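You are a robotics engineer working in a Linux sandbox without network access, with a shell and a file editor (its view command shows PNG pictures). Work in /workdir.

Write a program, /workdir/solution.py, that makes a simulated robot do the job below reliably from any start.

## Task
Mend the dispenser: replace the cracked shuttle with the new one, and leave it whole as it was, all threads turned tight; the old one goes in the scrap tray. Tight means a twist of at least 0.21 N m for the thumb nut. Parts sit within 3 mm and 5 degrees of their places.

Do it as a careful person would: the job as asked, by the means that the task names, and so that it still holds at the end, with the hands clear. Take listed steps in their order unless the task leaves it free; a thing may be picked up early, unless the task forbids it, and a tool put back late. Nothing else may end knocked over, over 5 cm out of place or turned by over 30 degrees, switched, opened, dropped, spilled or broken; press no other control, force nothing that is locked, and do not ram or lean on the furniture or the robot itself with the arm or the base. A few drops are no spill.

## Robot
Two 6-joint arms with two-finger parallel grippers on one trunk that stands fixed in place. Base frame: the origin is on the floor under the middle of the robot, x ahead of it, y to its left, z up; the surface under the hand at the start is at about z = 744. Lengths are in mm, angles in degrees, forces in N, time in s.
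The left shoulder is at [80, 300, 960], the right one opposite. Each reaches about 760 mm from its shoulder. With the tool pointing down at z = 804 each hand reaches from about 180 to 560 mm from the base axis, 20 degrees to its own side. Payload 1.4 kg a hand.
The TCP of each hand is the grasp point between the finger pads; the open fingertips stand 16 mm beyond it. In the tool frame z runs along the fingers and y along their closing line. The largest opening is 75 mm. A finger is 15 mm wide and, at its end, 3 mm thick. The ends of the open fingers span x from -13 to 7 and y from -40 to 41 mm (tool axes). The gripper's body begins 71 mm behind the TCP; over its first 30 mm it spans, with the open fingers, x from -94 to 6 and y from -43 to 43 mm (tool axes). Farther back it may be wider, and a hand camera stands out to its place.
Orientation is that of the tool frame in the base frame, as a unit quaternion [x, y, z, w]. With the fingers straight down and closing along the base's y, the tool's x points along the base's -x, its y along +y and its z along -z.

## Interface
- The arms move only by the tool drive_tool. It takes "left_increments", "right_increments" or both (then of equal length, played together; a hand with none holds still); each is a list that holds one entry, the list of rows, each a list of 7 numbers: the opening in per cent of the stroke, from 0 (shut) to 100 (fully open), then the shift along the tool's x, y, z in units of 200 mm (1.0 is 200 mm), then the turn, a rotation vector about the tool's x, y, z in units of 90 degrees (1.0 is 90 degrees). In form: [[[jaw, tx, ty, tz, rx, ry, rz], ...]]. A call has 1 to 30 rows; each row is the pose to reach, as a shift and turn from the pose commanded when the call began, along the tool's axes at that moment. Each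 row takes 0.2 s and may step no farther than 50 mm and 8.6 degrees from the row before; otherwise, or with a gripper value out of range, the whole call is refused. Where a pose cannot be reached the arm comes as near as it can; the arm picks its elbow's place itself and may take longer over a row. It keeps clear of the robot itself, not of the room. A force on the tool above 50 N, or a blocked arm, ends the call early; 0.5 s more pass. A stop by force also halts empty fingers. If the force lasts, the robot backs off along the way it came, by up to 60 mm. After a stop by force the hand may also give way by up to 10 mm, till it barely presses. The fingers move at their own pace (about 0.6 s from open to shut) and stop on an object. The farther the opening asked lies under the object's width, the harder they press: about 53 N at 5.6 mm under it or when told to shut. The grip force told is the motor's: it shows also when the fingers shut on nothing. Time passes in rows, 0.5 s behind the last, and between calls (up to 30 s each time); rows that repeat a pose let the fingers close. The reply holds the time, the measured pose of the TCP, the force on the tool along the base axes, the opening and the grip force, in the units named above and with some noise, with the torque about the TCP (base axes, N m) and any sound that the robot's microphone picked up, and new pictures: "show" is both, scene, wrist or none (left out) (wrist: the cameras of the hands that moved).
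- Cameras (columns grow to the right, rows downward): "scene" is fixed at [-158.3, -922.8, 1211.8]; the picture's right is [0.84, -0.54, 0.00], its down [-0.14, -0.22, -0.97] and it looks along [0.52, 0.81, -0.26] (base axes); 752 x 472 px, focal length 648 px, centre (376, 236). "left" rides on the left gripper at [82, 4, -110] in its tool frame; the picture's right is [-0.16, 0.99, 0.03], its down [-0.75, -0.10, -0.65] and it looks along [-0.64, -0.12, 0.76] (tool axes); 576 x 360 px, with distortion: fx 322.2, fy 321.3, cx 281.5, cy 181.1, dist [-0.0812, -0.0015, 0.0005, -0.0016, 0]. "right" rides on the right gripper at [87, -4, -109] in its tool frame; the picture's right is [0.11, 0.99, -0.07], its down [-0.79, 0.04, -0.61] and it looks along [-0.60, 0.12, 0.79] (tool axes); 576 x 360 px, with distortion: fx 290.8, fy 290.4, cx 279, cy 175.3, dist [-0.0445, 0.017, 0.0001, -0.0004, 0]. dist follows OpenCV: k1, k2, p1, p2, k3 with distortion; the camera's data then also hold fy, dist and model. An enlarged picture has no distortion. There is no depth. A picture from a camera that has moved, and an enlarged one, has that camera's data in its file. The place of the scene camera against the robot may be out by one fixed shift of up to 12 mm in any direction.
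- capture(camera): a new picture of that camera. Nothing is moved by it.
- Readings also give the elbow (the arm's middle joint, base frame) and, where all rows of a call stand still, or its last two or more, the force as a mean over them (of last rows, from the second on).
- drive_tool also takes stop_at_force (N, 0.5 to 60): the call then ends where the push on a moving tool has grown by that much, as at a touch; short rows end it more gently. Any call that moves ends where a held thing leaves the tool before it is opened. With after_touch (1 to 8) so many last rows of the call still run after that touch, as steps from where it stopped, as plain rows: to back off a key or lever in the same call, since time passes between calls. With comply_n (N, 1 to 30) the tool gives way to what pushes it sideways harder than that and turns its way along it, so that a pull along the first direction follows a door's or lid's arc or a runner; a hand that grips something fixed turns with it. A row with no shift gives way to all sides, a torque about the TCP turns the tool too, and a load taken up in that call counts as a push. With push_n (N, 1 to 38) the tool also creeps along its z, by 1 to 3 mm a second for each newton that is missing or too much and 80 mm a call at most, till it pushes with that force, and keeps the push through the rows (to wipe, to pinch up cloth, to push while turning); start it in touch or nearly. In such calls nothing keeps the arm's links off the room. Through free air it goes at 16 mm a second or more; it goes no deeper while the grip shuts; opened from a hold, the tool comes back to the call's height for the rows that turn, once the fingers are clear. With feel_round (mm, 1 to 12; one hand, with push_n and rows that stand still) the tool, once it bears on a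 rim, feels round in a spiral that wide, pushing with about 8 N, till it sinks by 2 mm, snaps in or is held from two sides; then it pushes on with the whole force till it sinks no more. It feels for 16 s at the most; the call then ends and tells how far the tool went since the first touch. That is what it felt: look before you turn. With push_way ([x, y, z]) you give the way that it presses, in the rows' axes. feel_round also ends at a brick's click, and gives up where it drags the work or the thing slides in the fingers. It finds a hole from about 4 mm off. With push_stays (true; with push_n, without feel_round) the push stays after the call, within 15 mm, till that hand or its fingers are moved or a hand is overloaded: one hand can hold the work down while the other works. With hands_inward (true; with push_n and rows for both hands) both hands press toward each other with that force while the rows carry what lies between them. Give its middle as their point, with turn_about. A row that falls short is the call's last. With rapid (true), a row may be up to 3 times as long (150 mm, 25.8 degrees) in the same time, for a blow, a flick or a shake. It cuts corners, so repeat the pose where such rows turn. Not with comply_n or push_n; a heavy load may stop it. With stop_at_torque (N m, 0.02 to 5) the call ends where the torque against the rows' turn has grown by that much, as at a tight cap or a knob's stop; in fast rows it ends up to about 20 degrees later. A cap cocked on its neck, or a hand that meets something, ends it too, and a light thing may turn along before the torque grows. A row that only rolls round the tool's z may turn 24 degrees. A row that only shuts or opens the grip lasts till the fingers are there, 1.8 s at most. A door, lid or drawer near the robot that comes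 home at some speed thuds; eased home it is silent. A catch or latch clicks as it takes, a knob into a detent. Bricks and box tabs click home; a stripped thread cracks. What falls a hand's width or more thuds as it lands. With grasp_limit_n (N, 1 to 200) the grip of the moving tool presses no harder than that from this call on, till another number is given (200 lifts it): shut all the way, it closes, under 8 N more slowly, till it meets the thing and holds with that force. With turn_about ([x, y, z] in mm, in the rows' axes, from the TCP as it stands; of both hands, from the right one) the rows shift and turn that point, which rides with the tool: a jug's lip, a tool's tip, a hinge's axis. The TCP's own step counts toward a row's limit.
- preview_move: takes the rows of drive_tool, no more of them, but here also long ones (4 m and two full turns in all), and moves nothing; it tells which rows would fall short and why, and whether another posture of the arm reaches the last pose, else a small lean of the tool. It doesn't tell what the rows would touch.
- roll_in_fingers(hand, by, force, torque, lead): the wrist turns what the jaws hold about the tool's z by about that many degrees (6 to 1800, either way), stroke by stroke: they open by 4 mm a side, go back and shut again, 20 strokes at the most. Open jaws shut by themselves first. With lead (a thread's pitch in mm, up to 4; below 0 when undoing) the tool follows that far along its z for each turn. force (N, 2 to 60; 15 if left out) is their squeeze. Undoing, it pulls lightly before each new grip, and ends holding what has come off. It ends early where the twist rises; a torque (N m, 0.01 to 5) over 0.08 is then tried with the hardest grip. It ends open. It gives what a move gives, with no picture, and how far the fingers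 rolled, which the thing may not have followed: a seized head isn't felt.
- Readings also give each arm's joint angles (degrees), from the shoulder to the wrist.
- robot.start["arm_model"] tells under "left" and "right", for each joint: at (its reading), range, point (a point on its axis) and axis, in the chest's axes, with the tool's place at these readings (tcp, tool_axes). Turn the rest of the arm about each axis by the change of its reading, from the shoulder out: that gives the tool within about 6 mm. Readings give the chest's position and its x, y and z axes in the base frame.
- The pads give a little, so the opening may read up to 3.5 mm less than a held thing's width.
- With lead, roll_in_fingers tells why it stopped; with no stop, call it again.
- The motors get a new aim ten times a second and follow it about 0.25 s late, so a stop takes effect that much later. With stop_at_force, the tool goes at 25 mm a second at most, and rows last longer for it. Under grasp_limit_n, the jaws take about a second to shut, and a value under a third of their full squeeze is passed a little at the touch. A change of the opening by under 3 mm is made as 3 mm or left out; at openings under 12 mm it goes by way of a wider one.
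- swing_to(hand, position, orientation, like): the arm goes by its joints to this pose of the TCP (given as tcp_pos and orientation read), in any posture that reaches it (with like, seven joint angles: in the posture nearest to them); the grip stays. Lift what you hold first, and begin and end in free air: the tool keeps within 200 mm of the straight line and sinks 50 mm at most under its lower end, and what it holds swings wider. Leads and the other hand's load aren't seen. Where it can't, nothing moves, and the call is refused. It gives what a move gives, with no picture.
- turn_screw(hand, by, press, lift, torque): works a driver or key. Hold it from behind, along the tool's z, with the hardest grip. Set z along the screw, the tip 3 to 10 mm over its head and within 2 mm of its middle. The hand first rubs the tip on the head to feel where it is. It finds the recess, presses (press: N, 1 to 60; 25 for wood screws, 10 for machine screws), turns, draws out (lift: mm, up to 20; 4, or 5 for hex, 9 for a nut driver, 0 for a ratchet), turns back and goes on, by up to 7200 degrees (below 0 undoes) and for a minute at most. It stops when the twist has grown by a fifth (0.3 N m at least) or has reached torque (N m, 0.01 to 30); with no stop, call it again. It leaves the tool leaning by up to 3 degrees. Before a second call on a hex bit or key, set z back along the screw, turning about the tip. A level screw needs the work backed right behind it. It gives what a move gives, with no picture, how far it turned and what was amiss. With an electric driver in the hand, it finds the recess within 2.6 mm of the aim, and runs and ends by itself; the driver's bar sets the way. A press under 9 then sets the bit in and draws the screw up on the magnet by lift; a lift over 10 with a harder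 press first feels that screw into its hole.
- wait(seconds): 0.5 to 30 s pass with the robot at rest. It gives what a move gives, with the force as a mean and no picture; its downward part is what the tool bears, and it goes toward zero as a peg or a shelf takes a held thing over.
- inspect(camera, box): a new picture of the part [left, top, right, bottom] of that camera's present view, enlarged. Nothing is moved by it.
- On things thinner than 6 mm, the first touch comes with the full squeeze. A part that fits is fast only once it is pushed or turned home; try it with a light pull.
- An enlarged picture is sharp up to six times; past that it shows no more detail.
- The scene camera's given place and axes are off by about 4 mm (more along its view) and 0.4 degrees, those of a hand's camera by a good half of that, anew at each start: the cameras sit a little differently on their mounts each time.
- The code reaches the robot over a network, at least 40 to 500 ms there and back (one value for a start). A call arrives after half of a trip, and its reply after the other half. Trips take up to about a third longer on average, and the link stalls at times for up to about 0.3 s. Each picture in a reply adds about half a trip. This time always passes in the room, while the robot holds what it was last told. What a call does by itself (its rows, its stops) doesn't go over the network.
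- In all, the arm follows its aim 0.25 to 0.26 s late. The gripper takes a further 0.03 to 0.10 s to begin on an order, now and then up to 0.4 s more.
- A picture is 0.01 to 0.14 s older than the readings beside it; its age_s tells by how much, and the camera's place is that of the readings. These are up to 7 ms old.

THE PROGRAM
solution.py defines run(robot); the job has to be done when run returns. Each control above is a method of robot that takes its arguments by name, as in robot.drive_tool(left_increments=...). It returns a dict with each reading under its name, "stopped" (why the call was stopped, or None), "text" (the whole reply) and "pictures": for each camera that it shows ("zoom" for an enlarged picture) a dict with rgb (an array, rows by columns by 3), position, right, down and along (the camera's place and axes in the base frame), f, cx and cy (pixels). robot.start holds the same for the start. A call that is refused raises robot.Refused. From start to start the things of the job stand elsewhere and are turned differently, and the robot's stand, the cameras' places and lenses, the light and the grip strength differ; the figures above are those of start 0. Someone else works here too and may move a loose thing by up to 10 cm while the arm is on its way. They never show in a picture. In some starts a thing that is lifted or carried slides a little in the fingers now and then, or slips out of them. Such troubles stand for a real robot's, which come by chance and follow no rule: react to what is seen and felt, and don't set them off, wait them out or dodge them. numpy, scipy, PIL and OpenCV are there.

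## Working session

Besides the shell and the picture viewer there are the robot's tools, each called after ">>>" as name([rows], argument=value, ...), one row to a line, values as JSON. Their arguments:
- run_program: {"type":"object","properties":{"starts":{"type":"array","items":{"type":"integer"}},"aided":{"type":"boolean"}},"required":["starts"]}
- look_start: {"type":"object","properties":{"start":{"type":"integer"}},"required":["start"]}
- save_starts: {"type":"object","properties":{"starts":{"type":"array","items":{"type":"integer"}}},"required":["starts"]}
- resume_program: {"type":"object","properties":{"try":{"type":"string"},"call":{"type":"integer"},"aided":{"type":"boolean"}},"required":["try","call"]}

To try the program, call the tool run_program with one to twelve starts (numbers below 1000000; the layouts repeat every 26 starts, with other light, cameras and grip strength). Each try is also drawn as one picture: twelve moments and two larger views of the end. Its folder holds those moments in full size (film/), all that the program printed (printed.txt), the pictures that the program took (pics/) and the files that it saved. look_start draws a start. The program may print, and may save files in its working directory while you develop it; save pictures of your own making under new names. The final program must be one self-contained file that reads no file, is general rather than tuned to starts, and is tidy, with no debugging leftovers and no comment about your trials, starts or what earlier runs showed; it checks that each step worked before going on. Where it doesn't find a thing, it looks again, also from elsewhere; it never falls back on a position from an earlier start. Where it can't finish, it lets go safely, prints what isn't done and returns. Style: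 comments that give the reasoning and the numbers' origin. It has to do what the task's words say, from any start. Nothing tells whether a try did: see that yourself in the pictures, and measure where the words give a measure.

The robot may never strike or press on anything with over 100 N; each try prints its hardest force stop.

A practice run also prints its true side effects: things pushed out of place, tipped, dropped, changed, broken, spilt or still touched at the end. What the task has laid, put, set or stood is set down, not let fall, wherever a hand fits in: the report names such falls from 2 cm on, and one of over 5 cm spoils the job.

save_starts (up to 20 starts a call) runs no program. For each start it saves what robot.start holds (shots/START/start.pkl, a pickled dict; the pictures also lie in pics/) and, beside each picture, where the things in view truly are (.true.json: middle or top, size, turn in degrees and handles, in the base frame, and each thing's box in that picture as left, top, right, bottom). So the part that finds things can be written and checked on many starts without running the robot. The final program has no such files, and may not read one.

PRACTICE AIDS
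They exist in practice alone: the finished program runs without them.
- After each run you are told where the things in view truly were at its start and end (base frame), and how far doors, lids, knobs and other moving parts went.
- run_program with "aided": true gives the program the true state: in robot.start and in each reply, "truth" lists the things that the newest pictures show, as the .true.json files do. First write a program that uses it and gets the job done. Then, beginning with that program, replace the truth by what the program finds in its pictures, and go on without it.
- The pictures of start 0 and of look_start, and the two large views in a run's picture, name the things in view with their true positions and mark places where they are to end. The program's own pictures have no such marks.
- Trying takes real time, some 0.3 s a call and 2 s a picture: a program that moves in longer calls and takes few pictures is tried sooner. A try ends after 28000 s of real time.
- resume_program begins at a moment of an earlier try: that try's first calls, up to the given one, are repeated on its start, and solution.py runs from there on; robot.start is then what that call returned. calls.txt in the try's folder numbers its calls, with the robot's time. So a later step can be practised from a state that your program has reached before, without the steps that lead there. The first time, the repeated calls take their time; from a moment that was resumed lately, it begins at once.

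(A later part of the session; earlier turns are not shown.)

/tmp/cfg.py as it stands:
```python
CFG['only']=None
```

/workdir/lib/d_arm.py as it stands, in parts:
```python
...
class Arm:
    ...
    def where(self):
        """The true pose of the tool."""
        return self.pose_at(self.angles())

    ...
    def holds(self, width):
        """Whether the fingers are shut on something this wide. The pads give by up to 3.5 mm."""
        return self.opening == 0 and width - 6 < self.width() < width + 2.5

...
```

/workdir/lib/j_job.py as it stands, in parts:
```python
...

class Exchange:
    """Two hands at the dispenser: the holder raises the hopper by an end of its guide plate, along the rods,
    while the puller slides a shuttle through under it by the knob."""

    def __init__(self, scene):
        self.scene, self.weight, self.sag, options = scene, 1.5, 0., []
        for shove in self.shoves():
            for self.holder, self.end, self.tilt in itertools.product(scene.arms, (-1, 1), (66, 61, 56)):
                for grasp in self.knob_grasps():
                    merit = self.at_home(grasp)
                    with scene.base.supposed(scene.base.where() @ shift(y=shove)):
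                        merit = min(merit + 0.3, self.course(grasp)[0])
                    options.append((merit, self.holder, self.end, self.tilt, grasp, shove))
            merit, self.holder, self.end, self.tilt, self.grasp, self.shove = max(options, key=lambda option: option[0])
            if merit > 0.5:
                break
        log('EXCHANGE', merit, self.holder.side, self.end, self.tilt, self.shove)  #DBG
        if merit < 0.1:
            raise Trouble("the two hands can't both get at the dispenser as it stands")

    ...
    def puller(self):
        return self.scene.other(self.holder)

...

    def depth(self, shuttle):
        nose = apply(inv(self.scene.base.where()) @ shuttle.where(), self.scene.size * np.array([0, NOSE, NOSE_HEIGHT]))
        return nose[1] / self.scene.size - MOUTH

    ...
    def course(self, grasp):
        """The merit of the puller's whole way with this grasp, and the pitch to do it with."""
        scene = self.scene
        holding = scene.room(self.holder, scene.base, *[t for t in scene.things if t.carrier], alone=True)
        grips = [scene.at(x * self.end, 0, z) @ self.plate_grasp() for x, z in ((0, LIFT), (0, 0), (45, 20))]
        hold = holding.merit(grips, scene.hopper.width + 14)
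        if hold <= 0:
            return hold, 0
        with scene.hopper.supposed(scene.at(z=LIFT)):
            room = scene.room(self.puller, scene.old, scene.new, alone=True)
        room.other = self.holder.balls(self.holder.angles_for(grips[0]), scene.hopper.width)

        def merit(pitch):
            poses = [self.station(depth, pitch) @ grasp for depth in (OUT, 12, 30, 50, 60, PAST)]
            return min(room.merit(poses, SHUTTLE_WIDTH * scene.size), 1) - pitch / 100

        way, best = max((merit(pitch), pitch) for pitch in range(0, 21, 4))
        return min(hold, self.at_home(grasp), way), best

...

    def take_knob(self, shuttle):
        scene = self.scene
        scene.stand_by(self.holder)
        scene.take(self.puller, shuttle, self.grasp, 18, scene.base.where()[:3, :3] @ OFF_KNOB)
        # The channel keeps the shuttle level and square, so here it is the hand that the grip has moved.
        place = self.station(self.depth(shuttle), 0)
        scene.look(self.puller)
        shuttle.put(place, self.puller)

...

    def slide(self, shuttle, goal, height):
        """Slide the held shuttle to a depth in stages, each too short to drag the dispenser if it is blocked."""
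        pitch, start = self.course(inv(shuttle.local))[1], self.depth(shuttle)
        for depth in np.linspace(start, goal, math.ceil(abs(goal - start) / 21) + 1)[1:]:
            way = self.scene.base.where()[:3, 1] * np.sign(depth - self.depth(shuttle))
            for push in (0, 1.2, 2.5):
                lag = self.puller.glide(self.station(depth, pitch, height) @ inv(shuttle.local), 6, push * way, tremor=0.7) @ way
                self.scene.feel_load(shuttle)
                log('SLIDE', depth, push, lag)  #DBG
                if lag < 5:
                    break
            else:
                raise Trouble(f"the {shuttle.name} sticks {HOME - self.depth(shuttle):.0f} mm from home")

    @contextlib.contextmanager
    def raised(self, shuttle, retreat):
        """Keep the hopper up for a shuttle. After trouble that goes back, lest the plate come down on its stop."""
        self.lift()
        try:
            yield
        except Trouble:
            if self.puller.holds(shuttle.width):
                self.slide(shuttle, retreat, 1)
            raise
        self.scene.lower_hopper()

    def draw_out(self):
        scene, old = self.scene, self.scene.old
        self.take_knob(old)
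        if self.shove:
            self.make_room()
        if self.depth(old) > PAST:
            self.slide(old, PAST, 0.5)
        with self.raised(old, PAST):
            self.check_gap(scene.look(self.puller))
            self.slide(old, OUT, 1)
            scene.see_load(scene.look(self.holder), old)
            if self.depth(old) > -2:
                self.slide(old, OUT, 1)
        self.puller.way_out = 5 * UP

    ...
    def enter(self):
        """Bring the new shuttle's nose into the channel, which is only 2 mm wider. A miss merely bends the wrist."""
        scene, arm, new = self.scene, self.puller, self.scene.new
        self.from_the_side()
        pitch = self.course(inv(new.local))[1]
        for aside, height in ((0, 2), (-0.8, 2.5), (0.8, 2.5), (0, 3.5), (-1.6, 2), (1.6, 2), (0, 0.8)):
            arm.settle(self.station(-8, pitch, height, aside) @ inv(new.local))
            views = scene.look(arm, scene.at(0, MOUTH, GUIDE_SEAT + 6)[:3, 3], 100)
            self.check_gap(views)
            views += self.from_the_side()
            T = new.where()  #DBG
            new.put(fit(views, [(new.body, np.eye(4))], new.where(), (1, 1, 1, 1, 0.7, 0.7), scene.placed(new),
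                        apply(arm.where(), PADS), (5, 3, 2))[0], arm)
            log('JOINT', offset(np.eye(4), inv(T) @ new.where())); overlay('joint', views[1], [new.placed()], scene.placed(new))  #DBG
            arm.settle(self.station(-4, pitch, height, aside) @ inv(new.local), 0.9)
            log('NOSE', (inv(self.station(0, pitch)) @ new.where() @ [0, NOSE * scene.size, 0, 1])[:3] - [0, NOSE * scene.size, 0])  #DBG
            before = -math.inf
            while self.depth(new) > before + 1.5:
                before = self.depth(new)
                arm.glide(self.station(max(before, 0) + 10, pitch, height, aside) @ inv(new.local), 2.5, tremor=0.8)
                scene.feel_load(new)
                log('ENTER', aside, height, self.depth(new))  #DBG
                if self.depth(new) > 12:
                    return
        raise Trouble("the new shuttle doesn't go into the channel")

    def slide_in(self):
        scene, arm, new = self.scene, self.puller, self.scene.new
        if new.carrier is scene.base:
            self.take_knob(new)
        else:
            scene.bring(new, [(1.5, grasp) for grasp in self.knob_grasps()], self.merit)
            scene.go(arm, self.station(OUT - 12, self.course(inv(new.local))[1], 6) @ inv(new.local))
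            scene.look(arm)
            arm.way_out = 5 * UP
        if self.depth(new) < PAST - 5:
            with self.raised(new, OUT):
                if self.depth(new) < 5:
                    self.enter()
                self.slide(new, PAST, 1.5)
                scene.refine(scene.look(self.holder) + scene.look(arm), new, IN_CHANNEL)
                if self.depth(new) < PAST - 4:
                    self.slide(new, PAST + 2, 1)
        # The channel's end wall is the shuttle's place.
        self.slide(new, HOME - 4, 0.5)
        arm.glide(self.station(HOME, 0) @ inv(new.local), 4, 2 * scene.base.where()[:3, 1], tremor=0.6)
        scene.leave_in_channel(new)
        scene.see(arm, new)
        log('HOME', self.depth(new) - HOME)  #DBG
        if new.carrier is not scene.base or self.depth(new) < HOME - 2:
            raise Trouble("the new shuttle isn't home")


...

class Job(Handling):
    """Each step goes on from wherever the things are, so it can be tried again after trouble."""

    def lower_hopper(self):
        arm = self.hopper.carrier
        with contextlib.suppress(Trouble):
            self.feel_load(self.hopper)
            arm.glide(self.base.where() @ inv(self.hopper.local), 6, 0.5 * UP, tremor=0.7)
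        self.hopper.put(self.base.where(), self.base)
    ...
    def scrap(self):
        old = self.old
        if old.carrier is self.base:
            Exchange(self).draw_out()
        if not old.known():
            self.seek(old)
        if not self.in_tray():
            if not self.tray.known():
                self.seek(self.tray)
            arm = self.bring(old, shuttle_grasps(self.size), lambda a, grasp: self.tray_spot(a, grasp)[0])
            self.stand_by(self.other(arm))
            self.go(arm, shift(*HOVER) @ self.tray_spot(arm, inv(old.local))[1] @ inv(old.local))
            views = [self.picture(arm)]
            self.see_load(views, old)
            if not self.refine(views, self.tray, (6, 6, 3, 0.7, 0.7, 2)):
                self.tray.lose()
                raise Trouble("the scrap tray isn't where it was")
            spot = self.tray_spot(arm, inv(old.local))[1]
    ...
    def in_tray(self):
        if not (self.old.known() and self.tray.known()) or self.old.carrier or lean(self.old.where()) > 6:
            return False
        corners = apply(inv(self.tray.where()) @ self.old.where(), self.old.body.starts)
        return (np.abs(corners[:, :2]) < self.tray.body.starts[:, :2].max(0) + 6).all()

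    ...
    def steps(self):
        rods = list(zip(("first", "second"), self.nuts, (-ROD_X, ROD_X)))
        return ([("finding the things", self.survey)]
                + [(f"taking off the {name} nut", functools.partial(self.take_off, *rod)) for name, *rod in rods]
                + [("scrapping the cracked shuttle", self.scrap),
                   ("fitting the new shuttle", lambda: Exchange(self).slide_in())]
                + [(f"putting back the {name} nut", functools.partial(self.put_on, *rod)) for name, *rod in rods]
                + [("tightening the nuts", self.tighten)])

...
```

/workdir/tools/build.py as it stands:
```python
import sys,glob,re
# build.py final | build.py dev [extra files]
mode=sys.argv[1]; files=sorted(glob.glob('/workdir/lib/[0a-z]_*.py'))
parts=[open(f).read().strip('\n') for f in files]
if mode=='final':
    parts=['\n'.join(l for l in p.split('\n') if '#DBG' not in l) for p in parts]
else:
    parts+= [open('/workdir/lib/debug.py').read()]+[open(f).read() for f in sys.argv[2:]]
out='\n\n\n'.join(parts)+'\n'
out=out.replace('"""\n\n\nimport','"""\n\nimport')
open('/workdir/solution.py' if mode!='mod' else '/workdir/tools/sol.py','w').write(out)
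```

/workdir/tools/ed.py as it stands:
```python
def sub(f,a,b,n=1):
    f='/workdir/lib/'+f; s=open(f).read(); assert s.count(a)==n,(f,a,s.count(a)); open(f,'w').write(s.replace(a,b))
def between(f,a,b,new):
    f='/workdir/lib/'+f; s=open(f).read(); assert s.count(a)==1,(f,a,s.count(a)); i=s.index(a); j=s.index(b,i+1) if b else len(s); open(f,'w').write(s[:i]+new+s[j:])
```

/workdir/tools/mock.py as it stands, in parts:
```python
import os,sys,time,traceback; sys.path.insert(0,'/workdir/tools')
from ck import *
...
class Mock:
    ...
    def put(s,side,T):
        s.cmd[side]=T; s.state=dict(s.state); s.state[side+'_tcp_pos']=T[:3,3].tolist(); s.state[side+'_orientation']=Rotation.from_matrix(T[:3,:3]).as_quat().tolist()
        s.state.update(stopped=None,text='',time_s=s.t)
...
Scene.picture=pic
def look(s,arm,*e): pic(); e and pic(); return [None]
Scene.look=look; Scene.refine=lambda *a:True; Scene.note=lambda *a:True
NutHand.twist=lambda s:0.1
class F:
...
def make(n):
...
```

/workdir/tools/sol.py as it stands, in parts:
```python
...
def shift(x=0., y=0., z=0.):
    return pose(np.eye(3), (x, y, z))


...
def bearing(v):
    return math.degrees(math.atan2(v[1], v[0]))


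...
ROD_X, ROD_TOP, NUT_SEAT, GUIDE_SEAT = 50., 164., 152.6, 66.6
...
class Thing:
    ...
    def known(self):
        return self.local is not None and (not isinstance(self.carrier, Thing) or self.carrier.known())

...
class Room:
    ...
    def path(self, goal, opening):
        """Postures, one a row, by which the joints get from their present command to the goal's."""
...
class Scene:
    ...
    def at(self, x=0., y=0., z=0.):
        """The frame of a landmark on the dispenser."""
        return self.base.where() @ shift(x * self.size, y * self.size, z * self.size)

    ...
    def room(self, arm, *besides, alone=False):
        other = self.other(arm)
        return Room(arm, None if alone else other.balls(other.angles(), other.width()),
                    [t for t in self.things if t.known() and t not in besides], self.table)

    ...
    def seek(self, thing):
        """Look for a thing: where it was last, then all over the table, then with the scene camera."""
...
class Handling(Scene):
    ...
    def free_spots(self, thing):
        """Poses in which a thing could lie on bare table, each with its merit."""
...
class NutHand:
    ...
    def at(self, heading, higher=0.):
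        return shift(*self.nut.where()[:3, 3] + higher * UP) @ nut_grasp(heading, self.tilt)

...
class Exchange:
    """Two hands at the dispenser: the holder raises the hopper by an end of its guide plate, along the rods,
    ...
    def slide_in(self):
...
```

```bash
cd /workdir && cat > /tmp/e.py <<'E'
import sys; sys.path.insert(0,'tools')
from ed import *
sub('j_job.py','''        if not old.known():
            self.seek(old)
        if not self.in_tray():
            if not self.tray.known():
                self.seek(self.tray)
''','''        for thing in (old, self.tray):
            if not thing.known():
                self.seek(thing)
        if not self.in_tray():
''')
sub('j_job.py','if not (self.old.known() and self.tray.known()) or self.old.carrier','if not self.old.known() or self.old.carrier')
E
python3 /tmp/e.py && python3 tools/build.py mod && sed -i "s|if a\[0\]=='path' and.*|if a[0]=='path' and (a[2]<.5 or a[3].min()<2): NOTES.append(f\"safe{a[2]:.1f}/{a[3].min():.0f}@{a[3].argmin()}\")|; s|^NutHand.twist=|sol.fit=lambda v,b,T,*a:(T,1); sol.overlay=lambda *a:None\nNutHand.twist=|; s|e and pic(); return \[None\]|e and pic(); return [None]*2|" tools/mock.py && (python3 tools/mock.py $(seq 0 12) > /tmp/m1 2>&1 & python3 tools/mock.py $(seq 13 25) > /tmp/m2 2>&1; wait; cat /tmp/m1 /tmp/m2 | cut -c1-220)
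```

```text
0 ok sim 502s calls 181 pics 55 cpu 11 slack 8 Nl25/160 Nl33/130 X1.00l-1/66/0 P0.79r45 X1.00l-1/66/0 P0.57l26r P0.87r45
1 ok sim 532s calls 196 pics 61 cpu 38 slack 5 Nl25/160 Nl25/150 X0.96r1/66/0 P0.50l48r P0.77r37 X0.96r1/66/0 P0.20l47r P0.65l12r P0.83l45
2 ok sim 484s calls 176 pics 53 cpu 22 slack 6 Nl33/130 Nl25/150 X0.96r1/66/0 P0.55l48r P0.77r37 X0.96r1/66/0 P0.83l48
3 ok sim 473s calls 167 pics 52 cpu 6 slack 8 Nl25/160 Nl33/130 X1.00l-1/66/0 P0.64r48 X1.00l-1/66/0 P0.88r45
4 ok sim 506s calls 177 pics 55 cpu 15 slack 8 Nl25/160 Nl25/160 X0.62r1/66/0 P0.60l48 X0.62r1/66/0 P0.51r12r P0.64l48
5 ok sim 482s calls 176 pics 55 cpu 20 slack 8 Nl25/160 Nl25/160 X0.97r1/66/0 P0.45l48r P0.77r37 X0.97r1/66/0 P0.69l42
6 ok sim 500s calls 182 pics 55 cpu 13 slack 7 Nl25/150 Nl41/110 X1.00l-1/66/0 P1.00r48 X1.00l-1/66/0 P0.66l12r P0.85r45
7 ok sim 485s calls 173 pics 52 cpu 7 slack 6 Nl25/140 Nl33/120 X1.00r1/61/0 P0.86l48 X1.00r1/61/0 P0.86l45
8 ok sim 491s calls 175 pics 55 cpu 12 slack 8 Nl25/160 Nl25/160 X0.69l-1/66/0 P0.80r42 X0.69l-1/66/0 P0.60l42r P0.76r42
9 ok sim 451s calls 161 pics 52 cpu 17 slack 7 Nl25/160 Nl25/160 X0.75l-1/56/0 P1.00r48 X0.75l-1/56/0 P0.40r48
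10 TROUBLE fitting the new shuttle: no arm can take the new shuttle as it is needed @<lambda> slide_in bring plan sim 308s calls 122 pics 32 cpu 38 slack 8 Nl25/130 Nl33/140 X1.00r1/66/0 P0.48l48r P0.77r37 X1.00r1/66/0 P
11 ok sim 516s calls 182 pics 55 cpu 13 slack 8 Nl25/140 Nl25/150 X1.00r1/66/0 P0.56l45 X1.00r1/66/0 P0.32r42r P0.90l45
12 ok sim 472s calls 174 pics 56 cpu 15 slack 5 Nl25/160 Nl25/160 X0.34r1/66/36 P0.83l50 X0.34r1/66/0 P0.38l12r P0.48l45
13 TROUBLE fitting the new shuttle: no arm can take the new shuttle as it is needed @<lambda> slide_in bring plan sim 295s calls 111 pics 29 cpu 25 slack 8 Nl25/160 Nl33/120 X1.00l-1/66/0 P0.97r48 X1.00l-1/66/0 P0.39r37r
14 ok sim 530s calls 191 pics 58 cpu 29 slack 7 Nl25/160 Nl25/160 X0.62r1/66/0 P0.48l42r P0.61l26 X0.62r1/66/0 P0.56r12r P0.72l42
15 ok sim 448s calls 160 pics 53 cpu 6 slack 8 Nl25/160 Nl25/160 X0.61l-1/66/24 P0.84r44 X0.68l-1/66/0 P0.73r42 safe1.0/-8@3
16 ok sim 501s calls 182 pics 55 cpu 12 slack 8 Nl25/160 Nl33/130 X1.00l-1/66/0 P1.00r48 X1.00l-1/66/0 P0.70l26r P0.89r45
17 ok sim 514s calls 179 pics 55 cpu 23 slack 7 Nl25/160 Nl25/160 X0.71r1/66/0 P0.41l48r P0.61r37 X0.71r1/66/0 P0.69l48
18 ok sim 507s calls 190 pics 58 cpu 20 slack 8 Nl33/130 Nl25/160 X0.97r1/66/0 P0.85l48 X0.97r1/66/0 P0.42l37r P0.62l12r P0.82l45
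19 ok sim 473s calls 167 pics 52 cpu 11 slack 8 Nl25/150 Nl33/120 X1.00l-1/66/0 P0.98r48 X1.00l-1/66/0 P0.83r45
20 ok sim 499s calls 181 pics 55 cpu 21 slack 6 Nl25/140 Nl33/120 X0.89l-1/61/0 P0.98r48 X0.89l-1/61/0 P0.59r12r P0.76r45
21 ok sim 523s calls 190 pics 58 cpu 36 slack 7 Nl25/160 Nl25/150 X1.00l-1/66/0 P0.44r45r P0.58r12 X1.00l-1/66/0 P0.59l26r P0.84r45
22 ok sim 473s calls 175 pics 55 cpu 13 slack 8 Nl25/150 Nl25/140 X0.89r1/61/0 P0.67l48 X0.89r1/61/0 P0.39l37r P0.69l45
23 ok sim 467s calls 171 pics 56 cpu 15 slack 7 Nl25/160 Nl25/160 X0.63r1/66/12 P1.00l50 X0.65r1/66/0 P0.55l12r P0.69l48 safe1.0/-2@3
24 ok sim 488s calls 178 pics 55 cpu 15 slack 7 Nl33/130 Nl25/160 X0.89r1/61/0 P0.76l48 X0.89r1/61/0 P0.61r12r P0.76l45
25 TROUBLE fitting the new shuttle: no arm can take the new shuttle as it is needed @<lambda> slide_in bring plan sim 276s calls 107 pics 29 cpu 35 slack 8 Nl25/160 Nl25/160 X1.00r1/66/0 P0.53l48r P0.77r37 X1.00r1/66/0 P
```

```bash
cd /workdir && grep -h TROUBLE /tmp/m1 /tmp/m2 | cut -c150-; cat > /tmp/t.py <<'E'
import sys; sys.path.insert(0,'/workdir/tools')
from mock import *
sol.log=lambda *a: print(*a) if a[0]=='PLAN' else None
for n in (10,13,25):
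    j=make(n); j.old.put(j.tray.where()@shift(z=4))
    for nut,x in zip(j.nuts,(-28,28)): nut.put(j.at(x,0,NUT_SEAT),j.top)
    print(n,'new',j.new.where()[:3,3],bearing(j.new.where()[:3,1]),'disp',j.base.where()[:3,3],'tray',j.tray.where()[:3,3],'free',len(list(itertools.islice(j.free_spots(j.new),3000))), (j.table_room>40).sum()*4/100,'cm2')
    try: Exchange(j).slide_in()
    except Trouble as t: print(t, j.new.carrier, j.new.where()[:3,3],bearing(j.new.where()[:3,1]))
E
python3 /tmp/t.py
```

```text
lack 8 Nl25/130 Nl33/140 X1.00r1/66/0 P0.48l48r P0.77r37 X1.00r1/66/0 P0.55r26r P0.70r12r
lack 8 Nl25/160 Nl33/120 X1.00l-1/66/0 P0.97r48 X1.00l-1/66/0 P0.39r37r P0.33l12r
lack 8 Nl25/160 Nl25/160 X1.00r1/66/0 P0.53l48r P0.77r37 X1.00r1/66/0 P0.55l37r
10 new [ 546.66 -117.14  748.  ] -145.0 disp [508.  85. 748.] tray [ 569. -261.  748.] free 3000 2902.88 cm2
PLAN 0.55102010115705 right tilt 26.0 [-0.    6.4  21.56] (array([492., -88., 748.]), 35.81663491261191)
PLAN 0.7025061987716613 right tilt 12.0 [ 0.   -2.35 21.41] (array([ 508., -100.,  748.]), -117.75079586195983)
no arm can take the new shuttle as it is needed None [ 508. -100.  748.] -27.750795861959823
13 new [628.52 -75.89 750.  ] -140.0 disp [468.  61. 750.] tray [ 712. -135.  750.] free 3000 2329.72 cm2
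PLAN 0.39191982681131715 right tilt 37.0 [-0.    9.54 20.99] (array([368., 198., 750.]), 148.66451992546018)
PLAN 0.33062304690762895 left tilt 12.0 [ 0.   -2.35 21.41] (array([356., 186., 750.]), -51.077595862887364)
no arm can take the new shuttle as it is needed None [356. 186. 750.] 38.92240413711264
25 new [535.69 -94.05 735.  ] -65.99999999999999 disp [502. 144. 735.] tray [ 474. -245.  735.] free 3000 2695.8 cm2
PLAN 0.5473770325306941 left tilt 37.0 [-0.   -9.54 20.99] (array([510., -42., 735.]), -118.53641040499421)
no arm can take the new shuttle as it is needed None [510. -42. 735.] -28.536410404994207
```

```bash
cd /workdir && cat > /tmp/e.py <<'E'
import sys; sys.path.insert(0,'tools')
from ed import *
sub('j_job.py','''        holding = scene.room(self.holder, scene.base, *[t for t in scene.things if t.carrier], alone=True)
''','''        holding = scene.room(self.holder, scene.base, self.shuttle, *[t for t in scene.things if t.carrier], alone=True)
''')
sub('j_job.py','''    def __init__(self, scene):
        self.scene, self.weight, self.sag, options = scene, 1.5, 0., []
''','''    def __init__(self, scene, shuttle):
        self.scene, self.shuttle, self.weight, self.sag, options = scene, shuttle, 1.5, 0., []
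''')
s=open('lib/j_job.py').read(); i=s.index('class Exchange'); k=s.index('class Job'); t=s[i:k]
for a,b in [('def depth(self, shuttle):','def depth(self):'),('self.depth(shuttle)','self.depth()'),('self.depth(old)','self.depth()'),('self.depth(new)','self.depth()'),
  ('@ shuttle.where(), self.scene.size','@ self.shuttle.where(), self.scene.size'),
  ('def take_knob(self, shuttle):\n        scene = self.scene','def take_knob(self):\n        scene, shuttle = self.scene, self.shuttle'),('self.take_knob(old)','self.take_knob()'),('self.take_knob(new)','self.take_knob()'),
  ('def slide(self, shuttle, goal','def slide(self, goal'),('self.slide(shuttle, ','self.slide('),('self.slide(old, ','self.slide('),('self.slide(new, ','self.slide('),
  ('        pitch, start = self.course','        shuttle = self.shuttle\n        pitch, start = self.course'),
  ('def raised(self, shuttle, retreat)','def raised(self, retreat)'),('self.raised(old, ','self.raised('),('self.raised(new, ','self.raised('),('self.puller.holds(shuttle.width)','self.puller.holds(self.shuttle.width)'),
  ('up for a shuttle. After trouble that','up for the shuttle. After trouble that')]:
    assert a in t,a; t=t.replace(a,b)
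s=s[:i]+t+s[k:]; s=s.replace('Exchange(self).draw_out','Exchange(self, old).draw_out').replace('Exchange(self).slide_in','Exchange(self, self.new).slide_in')
open('lib/j_job.py','w').write(s)
E
python3 /tmp/e.py && python3 tools/build.py mod && (python3 tools/mock.py 10 13 > /tmp/m1 2>&1 & python3 tools/mock.py 25 9 > /tmp/m2 2>&1; wait; cat /tmp/m1 /tmp/m2 | cut -c1-220); python3 tools/build.py dev src/dev.py /tmp/cfg.py
```

```text
10 ok sim 554s calls 206 pics 61 cpu 36 slack 7 Nl25/130 Nl33/140 X1.00r1/66/0 P0.48l48r P0.77r37 X1.00r1/66/0 P0.55r26r P0.70r12r P0.88l45
13 ok sim 551s calls 197 pics 58 cpu 23 slack 8 Nl25/160 Nl33/120 X1.00l-1/66/0 P0.97r48 X1.00l-1/66/0 P0.39r37r P0.69l12r P0.87r45
25 ok sim 506s calls 186 pics 58 cpu 32 slack 8 Nl25/160 Nl25/160 X1.00r1/66/0 P0.53l48r P0.77r37 X1.00r1/66/0 P0.55l37r P0.88l45
9 ok sim 451s calls 161 pics 52 cpu 17 slack 7 Nl25/160 Nl25/160 X0.75l-1/56/0 P1.00r48 X0.75l-1/56/0 P0.40r48
```

>>> run_program(starts=[108,111,116,118,120,121,122,123,125,126,127,128], aided=true)

```text
start 108: the program ran to its end; ended at 1139 s after 469 calls; force stops 0; side effects: none; picture: runs/023_start108/film.png
truly, at the start (base frame, mm): dispenser base middle [465.0, 187.0, 820.0], turned -77.0 degrees; shuttle middle [391.0, -6.0, 751.0], turned 35.0 degrees; guide plate middle [471.0, 188.0, 809.0], turned -77.0 degrees; pink hopper cone middle [471.0, 188.0, 818.0], turned -77.0 degrees; hopper tube middle [471.0, 188.0, 849.0], turned -77.0 degrees; top plate middle [471.0, 188.0, 896.0], turned -77.0 degrees; thumb nut middle [459.0, 239.0, 901.0], turned -77.0 degrees; thumb nut middle [483.0, 138.0, 901.0], turned -77.0 degrees; cracked shuttle middle [474.0, 189.0, 803.0], turned -77.0 degrees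; scrap tray top [478.0, -242.0, 739.0], turned -105.0 degrees; scrap tray middle [478.0, -242.0, 749.0], turned -105.0 degrees; folded pink t-shirt middle [393.0, -677.0, 765.0], turned -94.0 degrees; dispenser leaflet middle [764.0, -125.0, 874.0], turned -95.0 degrees; folded pink t-shirt middle [397.0, -685.0, 745.0], turned -96.0 degrees; spinner leaflet middle [805.0, 314.0, 874.0], turned 85.0 degrees
truly, at the end (base frame, mm): dispenser base middle [464.0, 187.0, 820.0], turned -76.0 degrees; shuttle middle [471.0, 189.0, 803.0], turned -76.0 degrees; guide plate middle [470.0, 189.0, 809.0], turned -76.0 degrees; pink hopper cone middle [470.0, 189.0, 818.0], turned -76.0 degrees; hopper tube middle [470.0, 189.0, 849.0], turned -76.0 degrees; top plate middle [470.0, 189.0, 896.0], turned -76.0 degrees; thumb nut middle [457.0, 239.0, 901.0], turned -6.0 degrees; thumb nut middle [482.0, 138.0, 901.0], turned -12.0 degrees; cracked shuttle middle [481.0, -250.0, 755.0], turned -130.0 degrees; scrap tray top [478.0, -242.0, 739.0], turned -105.0 degrees; scrap tray middle [478.0, -242.0, 749.0], turned -105.0 degrees; folded pink t-shirt middle [393.0, -677.0, 765.0], turned -94.0 degrees; folded pink t-shirt middle [397.0, -685.0, 745.0], turned -96.0 degrees
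Trouble in fitting the new shuttle: the right hand does not get to its aim.
Trouble in fitting the new shuttle: the new shuttle isn't home.
Done; size 1.033 real 2081

start 111: the program ran to its end; ended at 929 s after 434 calls; force stops 0; side effects: none; picture: runs/023_start111/film.png
truly, at the start (base frame, mm): dispenser base middle [532.0, 144.0, 824.0], turned -91.0 degrees; shuttle middle [482.0, -33.0, 754.0], turned -140.0 degrees; guide plate middle [537.0, 144.0, 812.0], turned -91.0 degrees; pink hopper cone middle [537.0, 144.0, 822.0], turned -91.0 degrees; hopper tube middle [537.0, 144.0, 853.0], turned -91.0 degrees; top plate middle [537.0, 144.0, 901.0], turned -91.0 degrees; thumb nut middle [539.0, 196.0, 907.0], turned -91.0 degrees; thumb nut middle [536.0, 91.0, 907.0], turned -91.0 degrees; cracked shuttle middle [541.0, 144.0, 806.0], turned -91.0 degrees; scrap tray top [514.0, -184.0, 741.0], turned -102.0 degrees; scrap tray middle [514.0, -184.0, 752.0], turned -102.0 degrees; folded pink t-shirt middle [482.0, -597.0, 768.0], turned -89.0 degrees; folded pink t-shirt middle [486.0, -605.0, 748.0], turned -92.0 degrees; kit leaflet middle [766.0, -482.0, 876.0], turned 103.0 degrees; spinner leaflet middle [817.0, 422.0, 876.0], turned 89.0 degrees
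truly, at the end (base frame, mm): dispenser base middle [530.0, 143.0, 824.0], turned -91.0 degrees; shuttle middle [536.0, 144.0, 806.0], turned -92.0 degrees; guide plate middle [536.0, 142.0, 812.0], turned -91.0 degrees; pink hopper cone middle [536.0, 143.0, 822.0], turned -91.0 degrees; hopper tube middle [536.0, 142.0, 853.0], turned -91.0 degrees; top plate middle [536.0, 142.0, 901.0], turned -91.0 degrees; thumb nut middle [537.0, 196.0, 907.0], turned -62.0 degrees; thumb nut middle [534.0, 90.0, 907.0], turned -73.0 degrees; cracked shuttle middle [518.0, -175.0, 757.0], turned -102.0 degrees; scrap tray top [515.0, -184.0, 741.0], turned -102.0 degrees; folded pink t-shirt middle [482.0, -597.0, 768.0], turned -89.0 degrees; folded pink t-shirt middle [486.0, -605.0, 748.0], turned -92.0 degrees; scrap tray middle [515.0, -184.0, 752.0], turned -102.0 degrees
Trouble in fitting the new shuttle: the new shuttle lies otherwise than it seemed.
Done; size 1.052 real 1858

start 116: the program did not end by itself; ended at 598 s after 278 calls; force stops 0; side effects: mend shuttle is still touched; picture: runs/023_start116/film.png
truly, at the start (base frame, mm): dispenser base middle [405.0, 291.0, 811.0], turned -101.0 degrees; shuttle middle [353.0, 110.0, 748.0], turned 133.0 degrees; guide plate middle [410.0, 290.0, 800.0], turned -101.0 degrees; pink hopper cone middle [410.0, 290.0, 809.0], turned -101.0 degrees; hopper tube middle [410.0, 290.0, 837.0], turned -101.0 degrees; top plate middle [410.0, 290.0, 880.0], turned -101.0 degrees; thumb nut middle [420.0, 336.0, 885.0], turned -101.0 degrees; thumb nut middle [401.0, 244.0, 885.0], turned -101.0 degrees; cracked shuttle middle [413.0, 289.0, 795.0], turned -101.0 degrees; scrap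 tray top [399.0, -139.0, 738.0], turned -106.0 degrees; scrap tray middle [399.0, -139.0, 750.0], turned -106.0 degrees; folded pink t-shirt middle [331.0, -562.0, 764.0], turned -91.0 degrees; folded pink t-shirt middle [335.0, -569.0, 744.0], turned -94.0 degrees; kit leaflet middle [657.0, -464.0, 872.0], turned 94.0 degrees; dispenser leaflet middle [676.0, 8.0, 872.0], turned -92.0 degrees
truly, at the end (base frame, mm): dispenser base middle [435.0, 283.0, 811.0], turned -100.0 degrees; shuttle middle [328.0, 305.0, 811.0], turned -100.0 degrees; guide plate middle [440.0, 282.0, 800.0], turned -101.0 degrees; pink hopper cone middle [440.0, 282.0, 809.0], turned -101.0 degrees; hopper tube middle [440.0, 282.0, 837.0], turned -101.0 degrees; top plate middle [440.0, 282.0, 880.0], turned -101.0 degrees; thumb nut middle [445.0, 308.0, 885.0], turned -176.0 degrees; thumb nut middle [436.0, 255.0, 885.0], turned 174.0 degrees; cracked shuttle middle [400.0, -131.0, 752.0], turned -103.0 degrees; dispenser leaflet middle [676.0, 8.0, 872.0], turned -92.0 degrees; spinner leaflet middle [697.0, 447.0, 872.0], turned 88.0 degrees; scrap tray middle [399.0, -139.0, 750.0], turned -106.0 degrees
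Trouble in fitting the new shuttle: the left arm stopped: it fell short.

start 118: the program ran to its end; ended at 930 s after 427 calls; force stops 0; side effects: none; picture: runs/023_start118/film.png
truly, at the start (base frame, mm): dispenser base middle [457.0, 240.0, 825.0], turned -174.0 degrees; shuttle middle [416.0, 52.0, 757.0], turned 97.0 degrees; guide plate middle [458.0, 234.0, 814.0], turned -174.0 degrees; pink hopper cone middle [458.0, 234.0, 823.0], turned -174.0 degrees; hopper tube middle [458.0, 234.0, 853.0], turned -174.0 degrees; top plate middle [458.0, 234.0, 899.0], turned -174.0 degrees; thumb nut middle [509.0, 240.0, 905.0], turned -174.0 degrees; thumb nut middle [407.0, 228.0, 905.0], turned -174.0 degrees; cracked shuttle middle [458.0, 231.0, 808.0], turned -174.0 degrees; scrap tray top [458.0, -101.0, 745.0], turned -110.0 degrees; folded pink t-shirt middle [364.0, -532.0, 771.0], turned -94.0 degrees; folded pink t-shirt middle [367.0, -539.0, 751.0], turned -96.0 degrees; scrap tray middle [458.0, -101.0, 756.0], turned -110.0 degrees; kit leaflet middle [648.0, -426.0, 875.0], turned 130.0 degrees
truly, at the end (base frame, mm): dispenser base middle [454.0, 244.0, 825.0], turned -179.0 degrees; shuttle middle [455.0, 235.0, 808.0], turned -179.0 degrees; guide plate middle [455.0, 237.0, 813.0], turned -179.0 degrees; pink hopper cone middle [455.0, 238.0, 823.0], turned -177.0 degrees; hopper tube middle [455.0, 238.0, 853.0], turned -179.0 degrees; top plate middle [455.0, 238.0, 899.0], turned -179.0 degrees; thumb nut middle [505.0, 239.0, 905.0], turned 170.0 degrees; thumb nut middle [403.0, 237.0, 905.0], turned -171.0 degrees; cracked shuttle middle [459.0, -91.0, 760.0], turned -110.0 degrees; scrap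 tray top [458.0, -102.0, 745.0], turned -110.0 degrees; folded pink t-shirt middle [364.0, -532.0, 771.0], turned -94.0 degrees; folded pink t-shirt middle [367.0, -539.0, 751.0], turned -96.0 degrees; kit leaflet middle [642.0, -444.0, 875.0], turned 134.0 degrees
Done; size 1.012 real 1816

start 120: the program did not end by itself; ended at 532 s after 271 calls; force stops 0; side effects: mend shuttle is still touched; mend guide is still touched; picture: runs/023_start120/film.png
truly, at the start (base frame, mm): dispenser base middle [522.0, 196.0, 818.0], turned -61.0 degrees; shuttle middle [469.0, -54.0, 751.0], turned 78.0 degrees; guide plate middle [527.0, 198.0, 807.0], turned -61.0 degrees; pink hopper cone middle [527.0, 198.0, 817.0], turned -61.0 degrees; hopper tube middle [527.0, 198.0, 846.0], turned -61.0 degrees; top plate middle [527.0, 198.0, 891.0], turned -61.0 degrees; thumb nut middle [502.0, 242.0, 897.0], turned -61.0 degrees; thumb nut middle [551.0, 154.0, 897.0], turned -61.0 degrees; cracked shuttle middle [529.0, 200.0, 801.0], turned -61.0 degrees; scrap tray top [532.0, -173.0, 740.0], turned -77.0 degrees; scrap tray middle [532.0, -173.0, 751.0], turned -77.0 degrees; folded pink t-shirt middle [546.0, -582.0, 766.0], turned -83.0 degrees; folded pink t-shirt middle [551.0, -588.0, 746.0], turned -86.0 degrees; spinner leaflet middle [769.0, 468.0, 868.0], turned 96.0 degrees
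truly, at the end (base frame, mm): dispenser base middle [520.0, 195.0, 818.0], turned -61.0 degrees; shuttle middle [415.0, 132.0, 803.0], turned -61.0 degrees; guide plate middle [525.0, 198.0, 807.0], turned -60.0 degrees; pink hopper cone middle [525.0, 198.0, 817.0], turned -61.0 degrees; hopper tube middle [525.0, 198.0, 846.0], turned -61.0 degrees; top plate middle [524.0, 198.0, 891.0], turned -61.0 degrees; thumb nut middle [512.0, 221.0, 897.0], turned 63.0 degrees; thumb nut middle [539.0, 175.0, 897.0], turned 164.0 degrees; cracked shuttle middle [529.0, -161.0, 755.0], turned -76.0 degrees; scrap tray top [532.0, -173.0, 740.0], turned -77.0 degrees; scrap tray middle [532.0, -173.0, 751.0], turned -77.0 degrees; dispenser leaflet middle [812.0, 31.0, 868.0], turned -86.0 degrees; spinner leaflet middle [769.0, 468.0, 868.0], turned 96.0 degrees
Trouble in fitting the new shuttle: the new shuttle sticks 78 mm from home.

start 121: the program ran to its end; ended at 1274 s after 516 calls; force stops 0; side effects: none; picture: runs/023_start121/film.png
truly, at the start (base frame, mm): dispenser base middle [434.0, 78.0, 824.0], turned -106.0 degrees; shuttle middle [532.0, -74.0, 752.0], turned -75.0 degrees; guide plate middle [440.0, 76.0, 812.0], turned -106.0 degrees; pink hopper cone middle [440.0, 76.0, 822.0], turned -106.0 degrees; hopper tube middle [440.0, 76.0, 853.0], turned -106.0 degrees; top plate middle [440.0, 76.0, 901.0], turned -106.0 degrees; thumb nut middle [454.0, 128.0, 907.0], turned -106.0 degrees; thumb nut middle [426.0, 25.0, 907.0], turned -106.0 degrees; cracked shuttle middle [443.0, 75.0, 805.0], turned -106.0 degrees; scrap tray top [642.0, -152.0, 740.0], turned -51.0 degrees; spinner leaflet middle [402.0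, 483.0, 872.0], turned 135.0 degrees; scrap tray middle [642.0, -152.0, 751.0], turned -51.0 degrees; price sign middle [520.0, 609.0, 770.0], turned 149.0 degrees; dispenser leaflet middle [710.0, 169.0, 872.0], turned -45.0 degrees
truly, at the end (base frame, mm): dispenser base middle [430.0, 77.0, 824.0], turned -105.0 degrees; shuttle middle [439.0, 74.0, 805.0], turned -104.0 degrees; guide plate middle [436.0, 76.0, 812.0], turned -105.0 degrees; pink hopper cone middle [436.0, 76.0, 822.0], turned -105.0 degrees; hopper tube middle [436.0, 75.0, 853.0], turned -105.0 degrees; top plate middle [437.0, 75.0, 901.0], turned -105.0 degrees; thumb nut middle [450.0, 127.0, 907.0], turned -19.0 degrees; thumb nut middle [422.0, 23.0, 907.0], turned -28.0 degrees; cracked shuttle middle [683.0, -129.0, 756.0], turned 124.0 degrees; scrap tray top [681.0, -141.0, 740.0], turned -56.0 degrees; spinner leaflet middle [402.0, 483.0, 872.0], turned 135.0 degrees; price sign middle [520.0, 609.0, 770.0], turned 149.0 degrees
Trouble in scrapping the cracked shuttle: the cracked shuttle meets something on its way down.
Trouble in scrapping the cracked shuttle: the cracked shuttle meets something on its way down.
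Done; size 1.069 real 2358

start 122: the program ran to its end; ended at 1057 s after 488 calls; force stops 0; side effects: none; picture: runs/023_start122/film.png
truly, at the start (base frame, mm): dispenser base middle [529.0, 231.0, 820.0], turned -165.0 degrees; shuttle middle [567.0, 72.0, 757.0], turned 130.0 degrees; guide plate middle [530.0, 226.0, 809.0], turned -165.0 degrees; pink hopper cone middle [530.0, 226.0, 818.0], turned -165.0 degrees; hopper tube middle [530.0, 226.0, 846.0], turned -165.0 degrees; top plate middle [530.0, 226.0, 887.0], turned -165.0 degrees; thumb nut middle [575.0, 238.0, 893.0], turned -165.0 degrees; thumb nut middle [485.0, 214.0, 893.0], turned -165.0 degrees; cracked shuttle middle [531.0, 223.0, 804.0], turned -165.0 degrees; scrap tray top [516.0, -92.0, 748.0], turned -127.0 degrees; scrap tray middle [516.0, -92.0, 759.0], turned -127.0 degrees; folded pink t-shirt middle [503.0, -608.0, 773.0], turned -86.0 degrees; folded pink t-shirt middle [508.0, -615.0, 753.0], turned -89.0 degrees
truly, at the end (base frame, mm): dispenser base middle [529.0, 232.0, 820.0], turned -165.0 degrees; shuttle middle [531.0, 225.0, 804.0], turned -165.0 degrees; guide plate middle [531.0, 227.0, 809.0], turned -164.0 degrees; pink hopper cone middle [530.0, 227.0, 818.0], turned -164.0 degrees; hopper tube middle [531.0, 227.0, 846.0], turned -165.0 degrees; top plate middle [531.0, 227.0, 887.0], turned -164.0 degrees; thumb nut middle [576.0, 239.0, 893.0], turned -87.0 degrees; thumb nut middle [486.0, 215.0, 893.0], turned -70.0 degrees; cracked shuttle middle [514.0, -102.0, 762.0], turned -125.0 degrees; scrap tray top [516.0, -92.0, 748.0], turned -127.0 degrees; folded pink t-shirt middle [503.0, -608.0, 773.0], turned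 -86.0 degrees; folded pink t-shirt middle [508.0, -615.0, 753.0], turned -89.0 degrees
Trouble in scrapping the cracked shuttle: the cracked shuttle meets something on its way down.
Done; size 0.93 real 2082

start 123: the program ran to its end; ended at 1178 s after 474 calls; force stops 0; side effects: none; picture: runs/023_start123/film.png
truly, at the start (base frame, mm): dispenser base middle [530.0, 145.0, 825.0], turned -85.0 degrees; shuttle middle [562.0, -81.0, 760.0], turned -91.0 degrees; guide plate middle [536.0, 146.0, 814.0], turned -85.0 degrees; pink hopper cone middle [536.0, 146.0, 823.0], turned -85.0 degrees; hopper tube middle [536.0, 146.0, 851.0], turned -85.0 degrees; top plate middle [536.0, 146.0, 894.0], turned -85.0 degrees; thumb nut middle [532.0, 193.0, 900.0], turned -85.0 degrees; thumb nut middle [539.0, 98.0, 900.0], turned -85.0 degrees; cracked shuttle middle [538.0, 146.0, 808.0], turned -85.0 degrees; scrap tray top [550.0, -239.0, 750.0], turned -88.0 degrees; scrap tray middle [550.0, -239.0, 760.0], turned -88.0 degrees; folded pink t-shirt middle [498.0, -658.0, 776.0], turned -88.0 degrees; folded pink t-shirt middle [503.0, -665.0, 756.0], turned -90.0 degrees; spinner leaflet middle [801.0, 372.0, 884.0], turned 91.0 degrees
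truly, at the end (base frame, mm): dispenser base middle [527.0, 145.0, 825.0], turned -85.0 degrees; shuttle middle [536.0, 145.0, 808.0], turned -86.0 degrees; guide plate middle [533.0, 146.0, 814.0], turned -85.0 degrees; pink hopper cone middle [533.0, 146.0, 823.0], turned -87.0 degrees; hopper tube middle [533.0, 146.0, 851.0], turned -86.0 degrees; top plate middle [533.0, 145.0, 894.0], turned -85.0 degrees; thumb nut middle [529.0, 193.0, 900.0], turned -5.0 degrees; thumb nut middle [537.0, 97.0, 900.0], turned -89.0 degrees; cracked shuttle middle [548.0, -230.0, 764.0], turned -88.0 degrees; scrap tray top [550.0, -239.0, 750.0], turned -88.0 degrees; scrap tray middle [550.0, -239.0, 760.0], turned -88.0 degrees; folded pink t-shirt middle [498.0, -658.0, 776.0], turned -88.0 degrees
Trouble in scrapping the cracked shuttle: the cracked shuttle isn't seen lying flat in the scrap tray.
Done; size 0.959 real 2272

start 125: the program did not end by itself; ended at 728 s after 387 calls; force stops 0; side effects: mend shuttle is still touched; mend guide is still touched; picture: runs/023_start125/film.png
truly, at the start (base frame, mm): dispenser base middle [485.0, 218.0, 835.0], turned -62.0 degrees; shuttle middle [545.0, 45.0, 765.0], turned 80.0 degrees; guide plate middle [490.0, 221.0, 823.0], turned -62.0 degrees; pink hopper cone middle [490.0, 221.0, 833.0], turned -62.0 degrees; hopper tube middle [490.0, 221.0, 863.0], turned -62.0 degrees; top plate middle [490.0, 221.0, 910.0], turned -62.0 degrees; thumb nut middle [466.0, 267.0, 916.0], turned -62.0 degrees; thumb nut middle [514.0, 175.0, 916.0], turned -62.0 degrees; cracked shuttle middle [493.0, 222.0, 817.0], turned -62.0 degrees; scrap tray top [494.0, -181.0, 754.0], turned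 -106.0 degrees; scrap tray middle [494.0, -181.0, 764.0], turned -106.0 degrees; folded pink t-shirt middle [472.0, -613.0, 780.0], turned -87.0 degrees; folded pink t-shirt middle [477.0, -620.0, 760.0], turned -90.0 degrees
truly, at the end (base frame, mm): dispenser base middle [486.0, 218.0, 835.0], turned -62.0 degrees; shuttle middle [403.0, 173.0, 820.0], turned -59.0 degrees; guide plate middle [491.0, 221.0, 838.0], turned -61.0 degrees; pink hopper cone middle [491.0, 221.0, 848.0], turned -61.0 degrees; hopper tube middle [491.0, 221.0, 878.0], turned -62.0 degrees; top plate middle [491.0, 221.0, 925.0], turned -62.0 degrees; thumb nut middle [478.0, 247.0, 931.0], turned 59.0 degrees; thumb nut middle [504.0, 199.0, 930.0], turned 86.0 degrees; cracked shuttle middle [498.0, -170.0, 769.0], turned -106.0 degrees; scrap tray top [494.0, -181.0, 754.0], turned -106.0 degrees; spinner leaflet middle [768.0, 419.0, 886.0], turned 92.0 degrees; scrap tray middle [494.0, -181.0, 764.0], turned -106.0 degrees; dispenser leaflet middle [777.0, -21.0, 886.0], turned -88.0 degrees
Trouble in fitting the new shuttle: the new shuttle doesn't go into the channel.

start 126: the program did not end by itself; ended at 637 s after 311 calls; force stops 0; side effects: mend nut is still touched; picture: runs/023_start126/film.png
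truly, at the start (base frame, mm): dispenser base middle [512.0, 139.0, 826.0], turned -101.0 degrees; shuttle middle [553.0, -23.0, 761.0], turned -136.0 degrees; guide plate middle [517.0, 138.0, 815.0], turned -101.0 degrees; pink hopper cone middle [517.0, 138.0, 824.0], turned -101.0 degrees; hopper tube middle [517.0, 138.0, 853.0], turned -101.0 degrees; top plate middle [517.0, 138.0, 897.0], turned -101.0 degrees; thumb nut middle [526.0, 186.0, 902.0], turned -101.0 degrees; thumb nut middle [508.0, 90.0, 902.0], turned -101.0 degrees; cracked shuttle middle [520.0, 138.0, 809.0], turned -101.0 degrees; scrap tray top [515.0, -157.0, 750.0], turned -108.0 degrees; scrap tray middle [515.0, -157.0, 762.0], turned -108.0 degrees; folded pink t-shirt middle [464.0, -583.0, 776.0], turned -90.0 degrees; folded pink t-shirt middle [468.0, -590.0, 756.0], turned -93.0 degrees; kit leaflet middle [781.0, -465.0, 885.0], turned 77.0 degrees
truly, at the end (base frame, mm): dispenser base middle [511.0, 140.0, 826.0], turned -100.0 degrees; shuttle middle [519.0, 139.0, 809.0], turned -100.0 degrees; guide plate middle [517.0, 140.0, 815.0], turned -101.0 degrees; pink hopper cone middle [516.0, 140.0, 824.0], turned -101.0 degrees; hopper tube middle [516.0, 140.0, 853.0], turned -101.0 degrees; top plate middle [516.0, 140.0, 897.0], turned -101.0 degrees; thumb nut middle [525.0, 188.0, 907.0], turned -32.0 degrees; thumb nut middle [511.0, 117.0, 903.0], turned -56.0 degrees; cracked shuttle middle [525.0, -148.0, 765.0], turned -109.0 degrees; scrap tray top [515.0, -157.0, 750.0], turned -108.0 degrees; dispenser leaflet middle [800.0, -8.0, 885.0], turned -92.0 degrees; folded pink t-shirt middle [464.0, -583.0, 776.0], turned -90.0 degrees; scrap tray middle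 [515.0, -157.0, 762.0], turned -108.0 degrees; spinner leaflet middle [814.0, 431.0, 885.0], turned 88.0 degrees; folded pink t-shirt middle [468.0, -590.0, 756.0], turned -93.0 degrees
Trouble in taking off the second nut: the left arm stopped: stopped in row 2 (left hand): the held thing left the tool; the commanded pose is now the measured one.
Trouble in fitting the new shuttle: the new shuttle lies otherwise than it seemed.

start 127: the program ran to its end; ended at 1787 s after 840 calls; force stops 0; side effects: mend shuttle is still touched; picture: runs/023_start127/film.png
truly, at the start (base frame, mm): dispenser base middle [470.0, 229.0, 823.0], turned -90.0 degrees; shuttle middle [409.0, -14.0, 760.0], turned 108.0 degrees; guide plate middle [475.0, 229.0, 812.0], turned -90.0 degrees; pink hopper cone middle [475.0, 229.0, 821.0], turned -90.0 degrees; hopper tube middle [475.0, 229.0, 849.0], turned -90.0 degrees; top plate middle [475.0, 229.0, 891.0], turned -90.0 degrees; thumb nut middle [475.0, 276.0, 896.0], turned -90.0 degrees; thumb nut middle [476.0, 182.0, 896.0], turned -90.0 degrees; cracked shuttle middle [478.0, 229.0, 807.0], turned -90.0 degrees; scrap tray top [460.0, -132.0, 750.0], turned -97.0 degrees; scrap tray middle [460.0, -132.0, 760.0], turned -97.0 degrees; folded pink t-shirt middle [424.0, -621.0, 776.0], turned -90.0 degrees; folded pink t-shirt middle [428.0, -628.0, 756.0], turned -93.0 degrees; spinner leaflet middle [772.0, 394.0, 884.0], turned 89.0 degrees; kit leaflet middle [746.0, -544.0, 884.0], turned 75.0 degrees; dispenser leaflet middle [759.0, -46.0, 884.0], turned -91.0 degrees
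truly, at the end (base frame, mm): dispenser base middle [476.0, 227.0, 823.0], turned -89.0 degrees; shuttle middle [277.0, 409.0, 990.0], turned 115.0 degrees; guide plate middle [481.0, 227.0, 812.0], turned -90.0 degrees; pink hopper cone middle [481.0, 226.0, 821.0], turned -87.0 degrees; hopper tube middle [481.0, 226.0, 849.0], turned -89.0 degrees; top plate middle [481.0, 226.0, 891.0], turned -89.0 degrees; thumb nut middle [481.0, 250.0, 897.0], turned 34.0 degrees; thumb nut middle [482.0, 205.0, 897.0], turned 32.0 degrees; cracked shuttle middle [453.0, -144.0, 764.0], turned -98.0 degrees; scrap tray top [460.0, -132.0, 750.0], turned -97.0 degrees; folded pink t-shirt middle [424.0, -621.0, 776.0], turned -90.0 degrees; folded pink t-shirt middle [428.0, -628.0, 756.0], turned -93.0 degrees; scrap tray middle [460.0, -132.0, 760.0], turned -97.0 degrees
Trouble in fitting the new shuttle: the left arm stopped: stopped in row 6 (left hand): the held thing left the tool; the commanded pose is now the measured one.
Trouble in fitting the new shuttle: the new shuttle doesn't go into the channel.
Trouble in fitting the new shuttle: the new shuttle doesn't go into the channel.
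Trouble in fitting the new shuttle: the new shuttle doesn't go into the channel.
Trouble in fitting the new shuttle: the new shuttle doesn't go into the channel.
Trouble in fitting the new shuttle: the new shuttle doesn't go into the channel.
Trouble in fitting the new shuttle: the new shuttle doesn't go into the channel.
Not done fitting the new shuttle

start 128: the program ran to its end; ended at 665 s after 275 calls; force stops 1, the hardest at 50 N; side effects: mend cracked on the floor; kit bobbin black was pushed out of place; spinner kit leaflet was pushed out of place; bracelet kit leaflet was pushed out of place; kit tin gold was pushed out of place; kit vial green was pushed out of place; picture: runs/023_start128/film.png
truly, at the start (base frame, mm): dispenser base middle [522.0, 117.0, 812.0], turned -136.0 degrees; shuttle middle [403.0, -13.0, 747.0], turned 160.0 degrees; guide plate middle [526.0, 113.0, 801.0], turned -136.0 degrees; pink hopper cone middle [526.0, 113.0, 811.0], turned -136.0 degrees; hopper tube middle [526.0, 113.0, 839.0], turned -136.0 degrees; top plate middle [526.0, 113.0, 883.0], turned -136.0 degrees; thumb nut middle [561.0, 147.0, 889.0], turned -136.0 degrees; thumb nut middle [490.0, 79.0, 889.0], turned -136.0 degrees; cracked shuttle middle [528.0, 111.0, 796.0], turned -136.0 degrees; scrap tray top [319.0, -152.0, 736.0], turned -142.0 degrees; scrap tray middle [319.0, -152.0, 748.0], turned -142.0 degrees; dispenser leaflet middle [619.0, -247.0, 871.0], turned -139.0 degrees; kit leaflet middle [276.0, -573.0, 871.0], turned 15.0 degrees
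truly, at the end (base frame, mm): dispenser base middle [514.0, 115.0, 812.0], turned -136.0 degrees; shuttle middle [403.0, -13.0, 747.0], turned 160.0 degrees; guide plate middle [518.0, 111.0, 801.0], turned -137.0 degrees; pink hopper cone middle [518.0, 111.0, 811.0], turned -137.0 degrees; hopper tube middle [518.0, 111.0, 839.0], turned -137.0 degrees; top plate middle [518.0, 111.0, 883.0], turned -136.0 degrees; thumb nut middle [539.0, 130.0, 889.0], turned -95.0 degrees; thumb nut middle [500.0, 93.0, 889.0], turned -59.0 degrees; scrap tray top [319.0, -152.0, 736.0], turned -142.0 degrees; kit leaflet middle [405.0, -565.0, 871.0], turned -14.0 degrees; scrap tray middle [319.0, -152.0, 748.0], turned -142.0 degrees; dispenser leaflet middle [587.0, -196.0, 871.0], turned -108.0 degrees
Trouble in scrapping the cracked shuttle: the left arm stopped: stopped in row 8 (left hand): the held thing left the tool; the commanded pose is now the measured one.
Trouble in scrapping the cracked shuttle: something holds the right arm up.
Trouble in scrapping the cracked shuttle: something holds the right arm up.
Trouble in scrapping the cracked shuttle: the right arm stopped: stopped in row 3 (right hand): the force on the tool passed its limit at 50 N (the readings are from after the stop); the commanded pose is now the measured one.
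Trouble in scrapping the cracked shuttle: something holds the right arm up.
Trouble in scrapping the cracked shuttle: something holds the right arm up.
Trouble in scrapping the cracked shuttle: something holds the right arm up.
Not done scrapping the cracked shuttle
```

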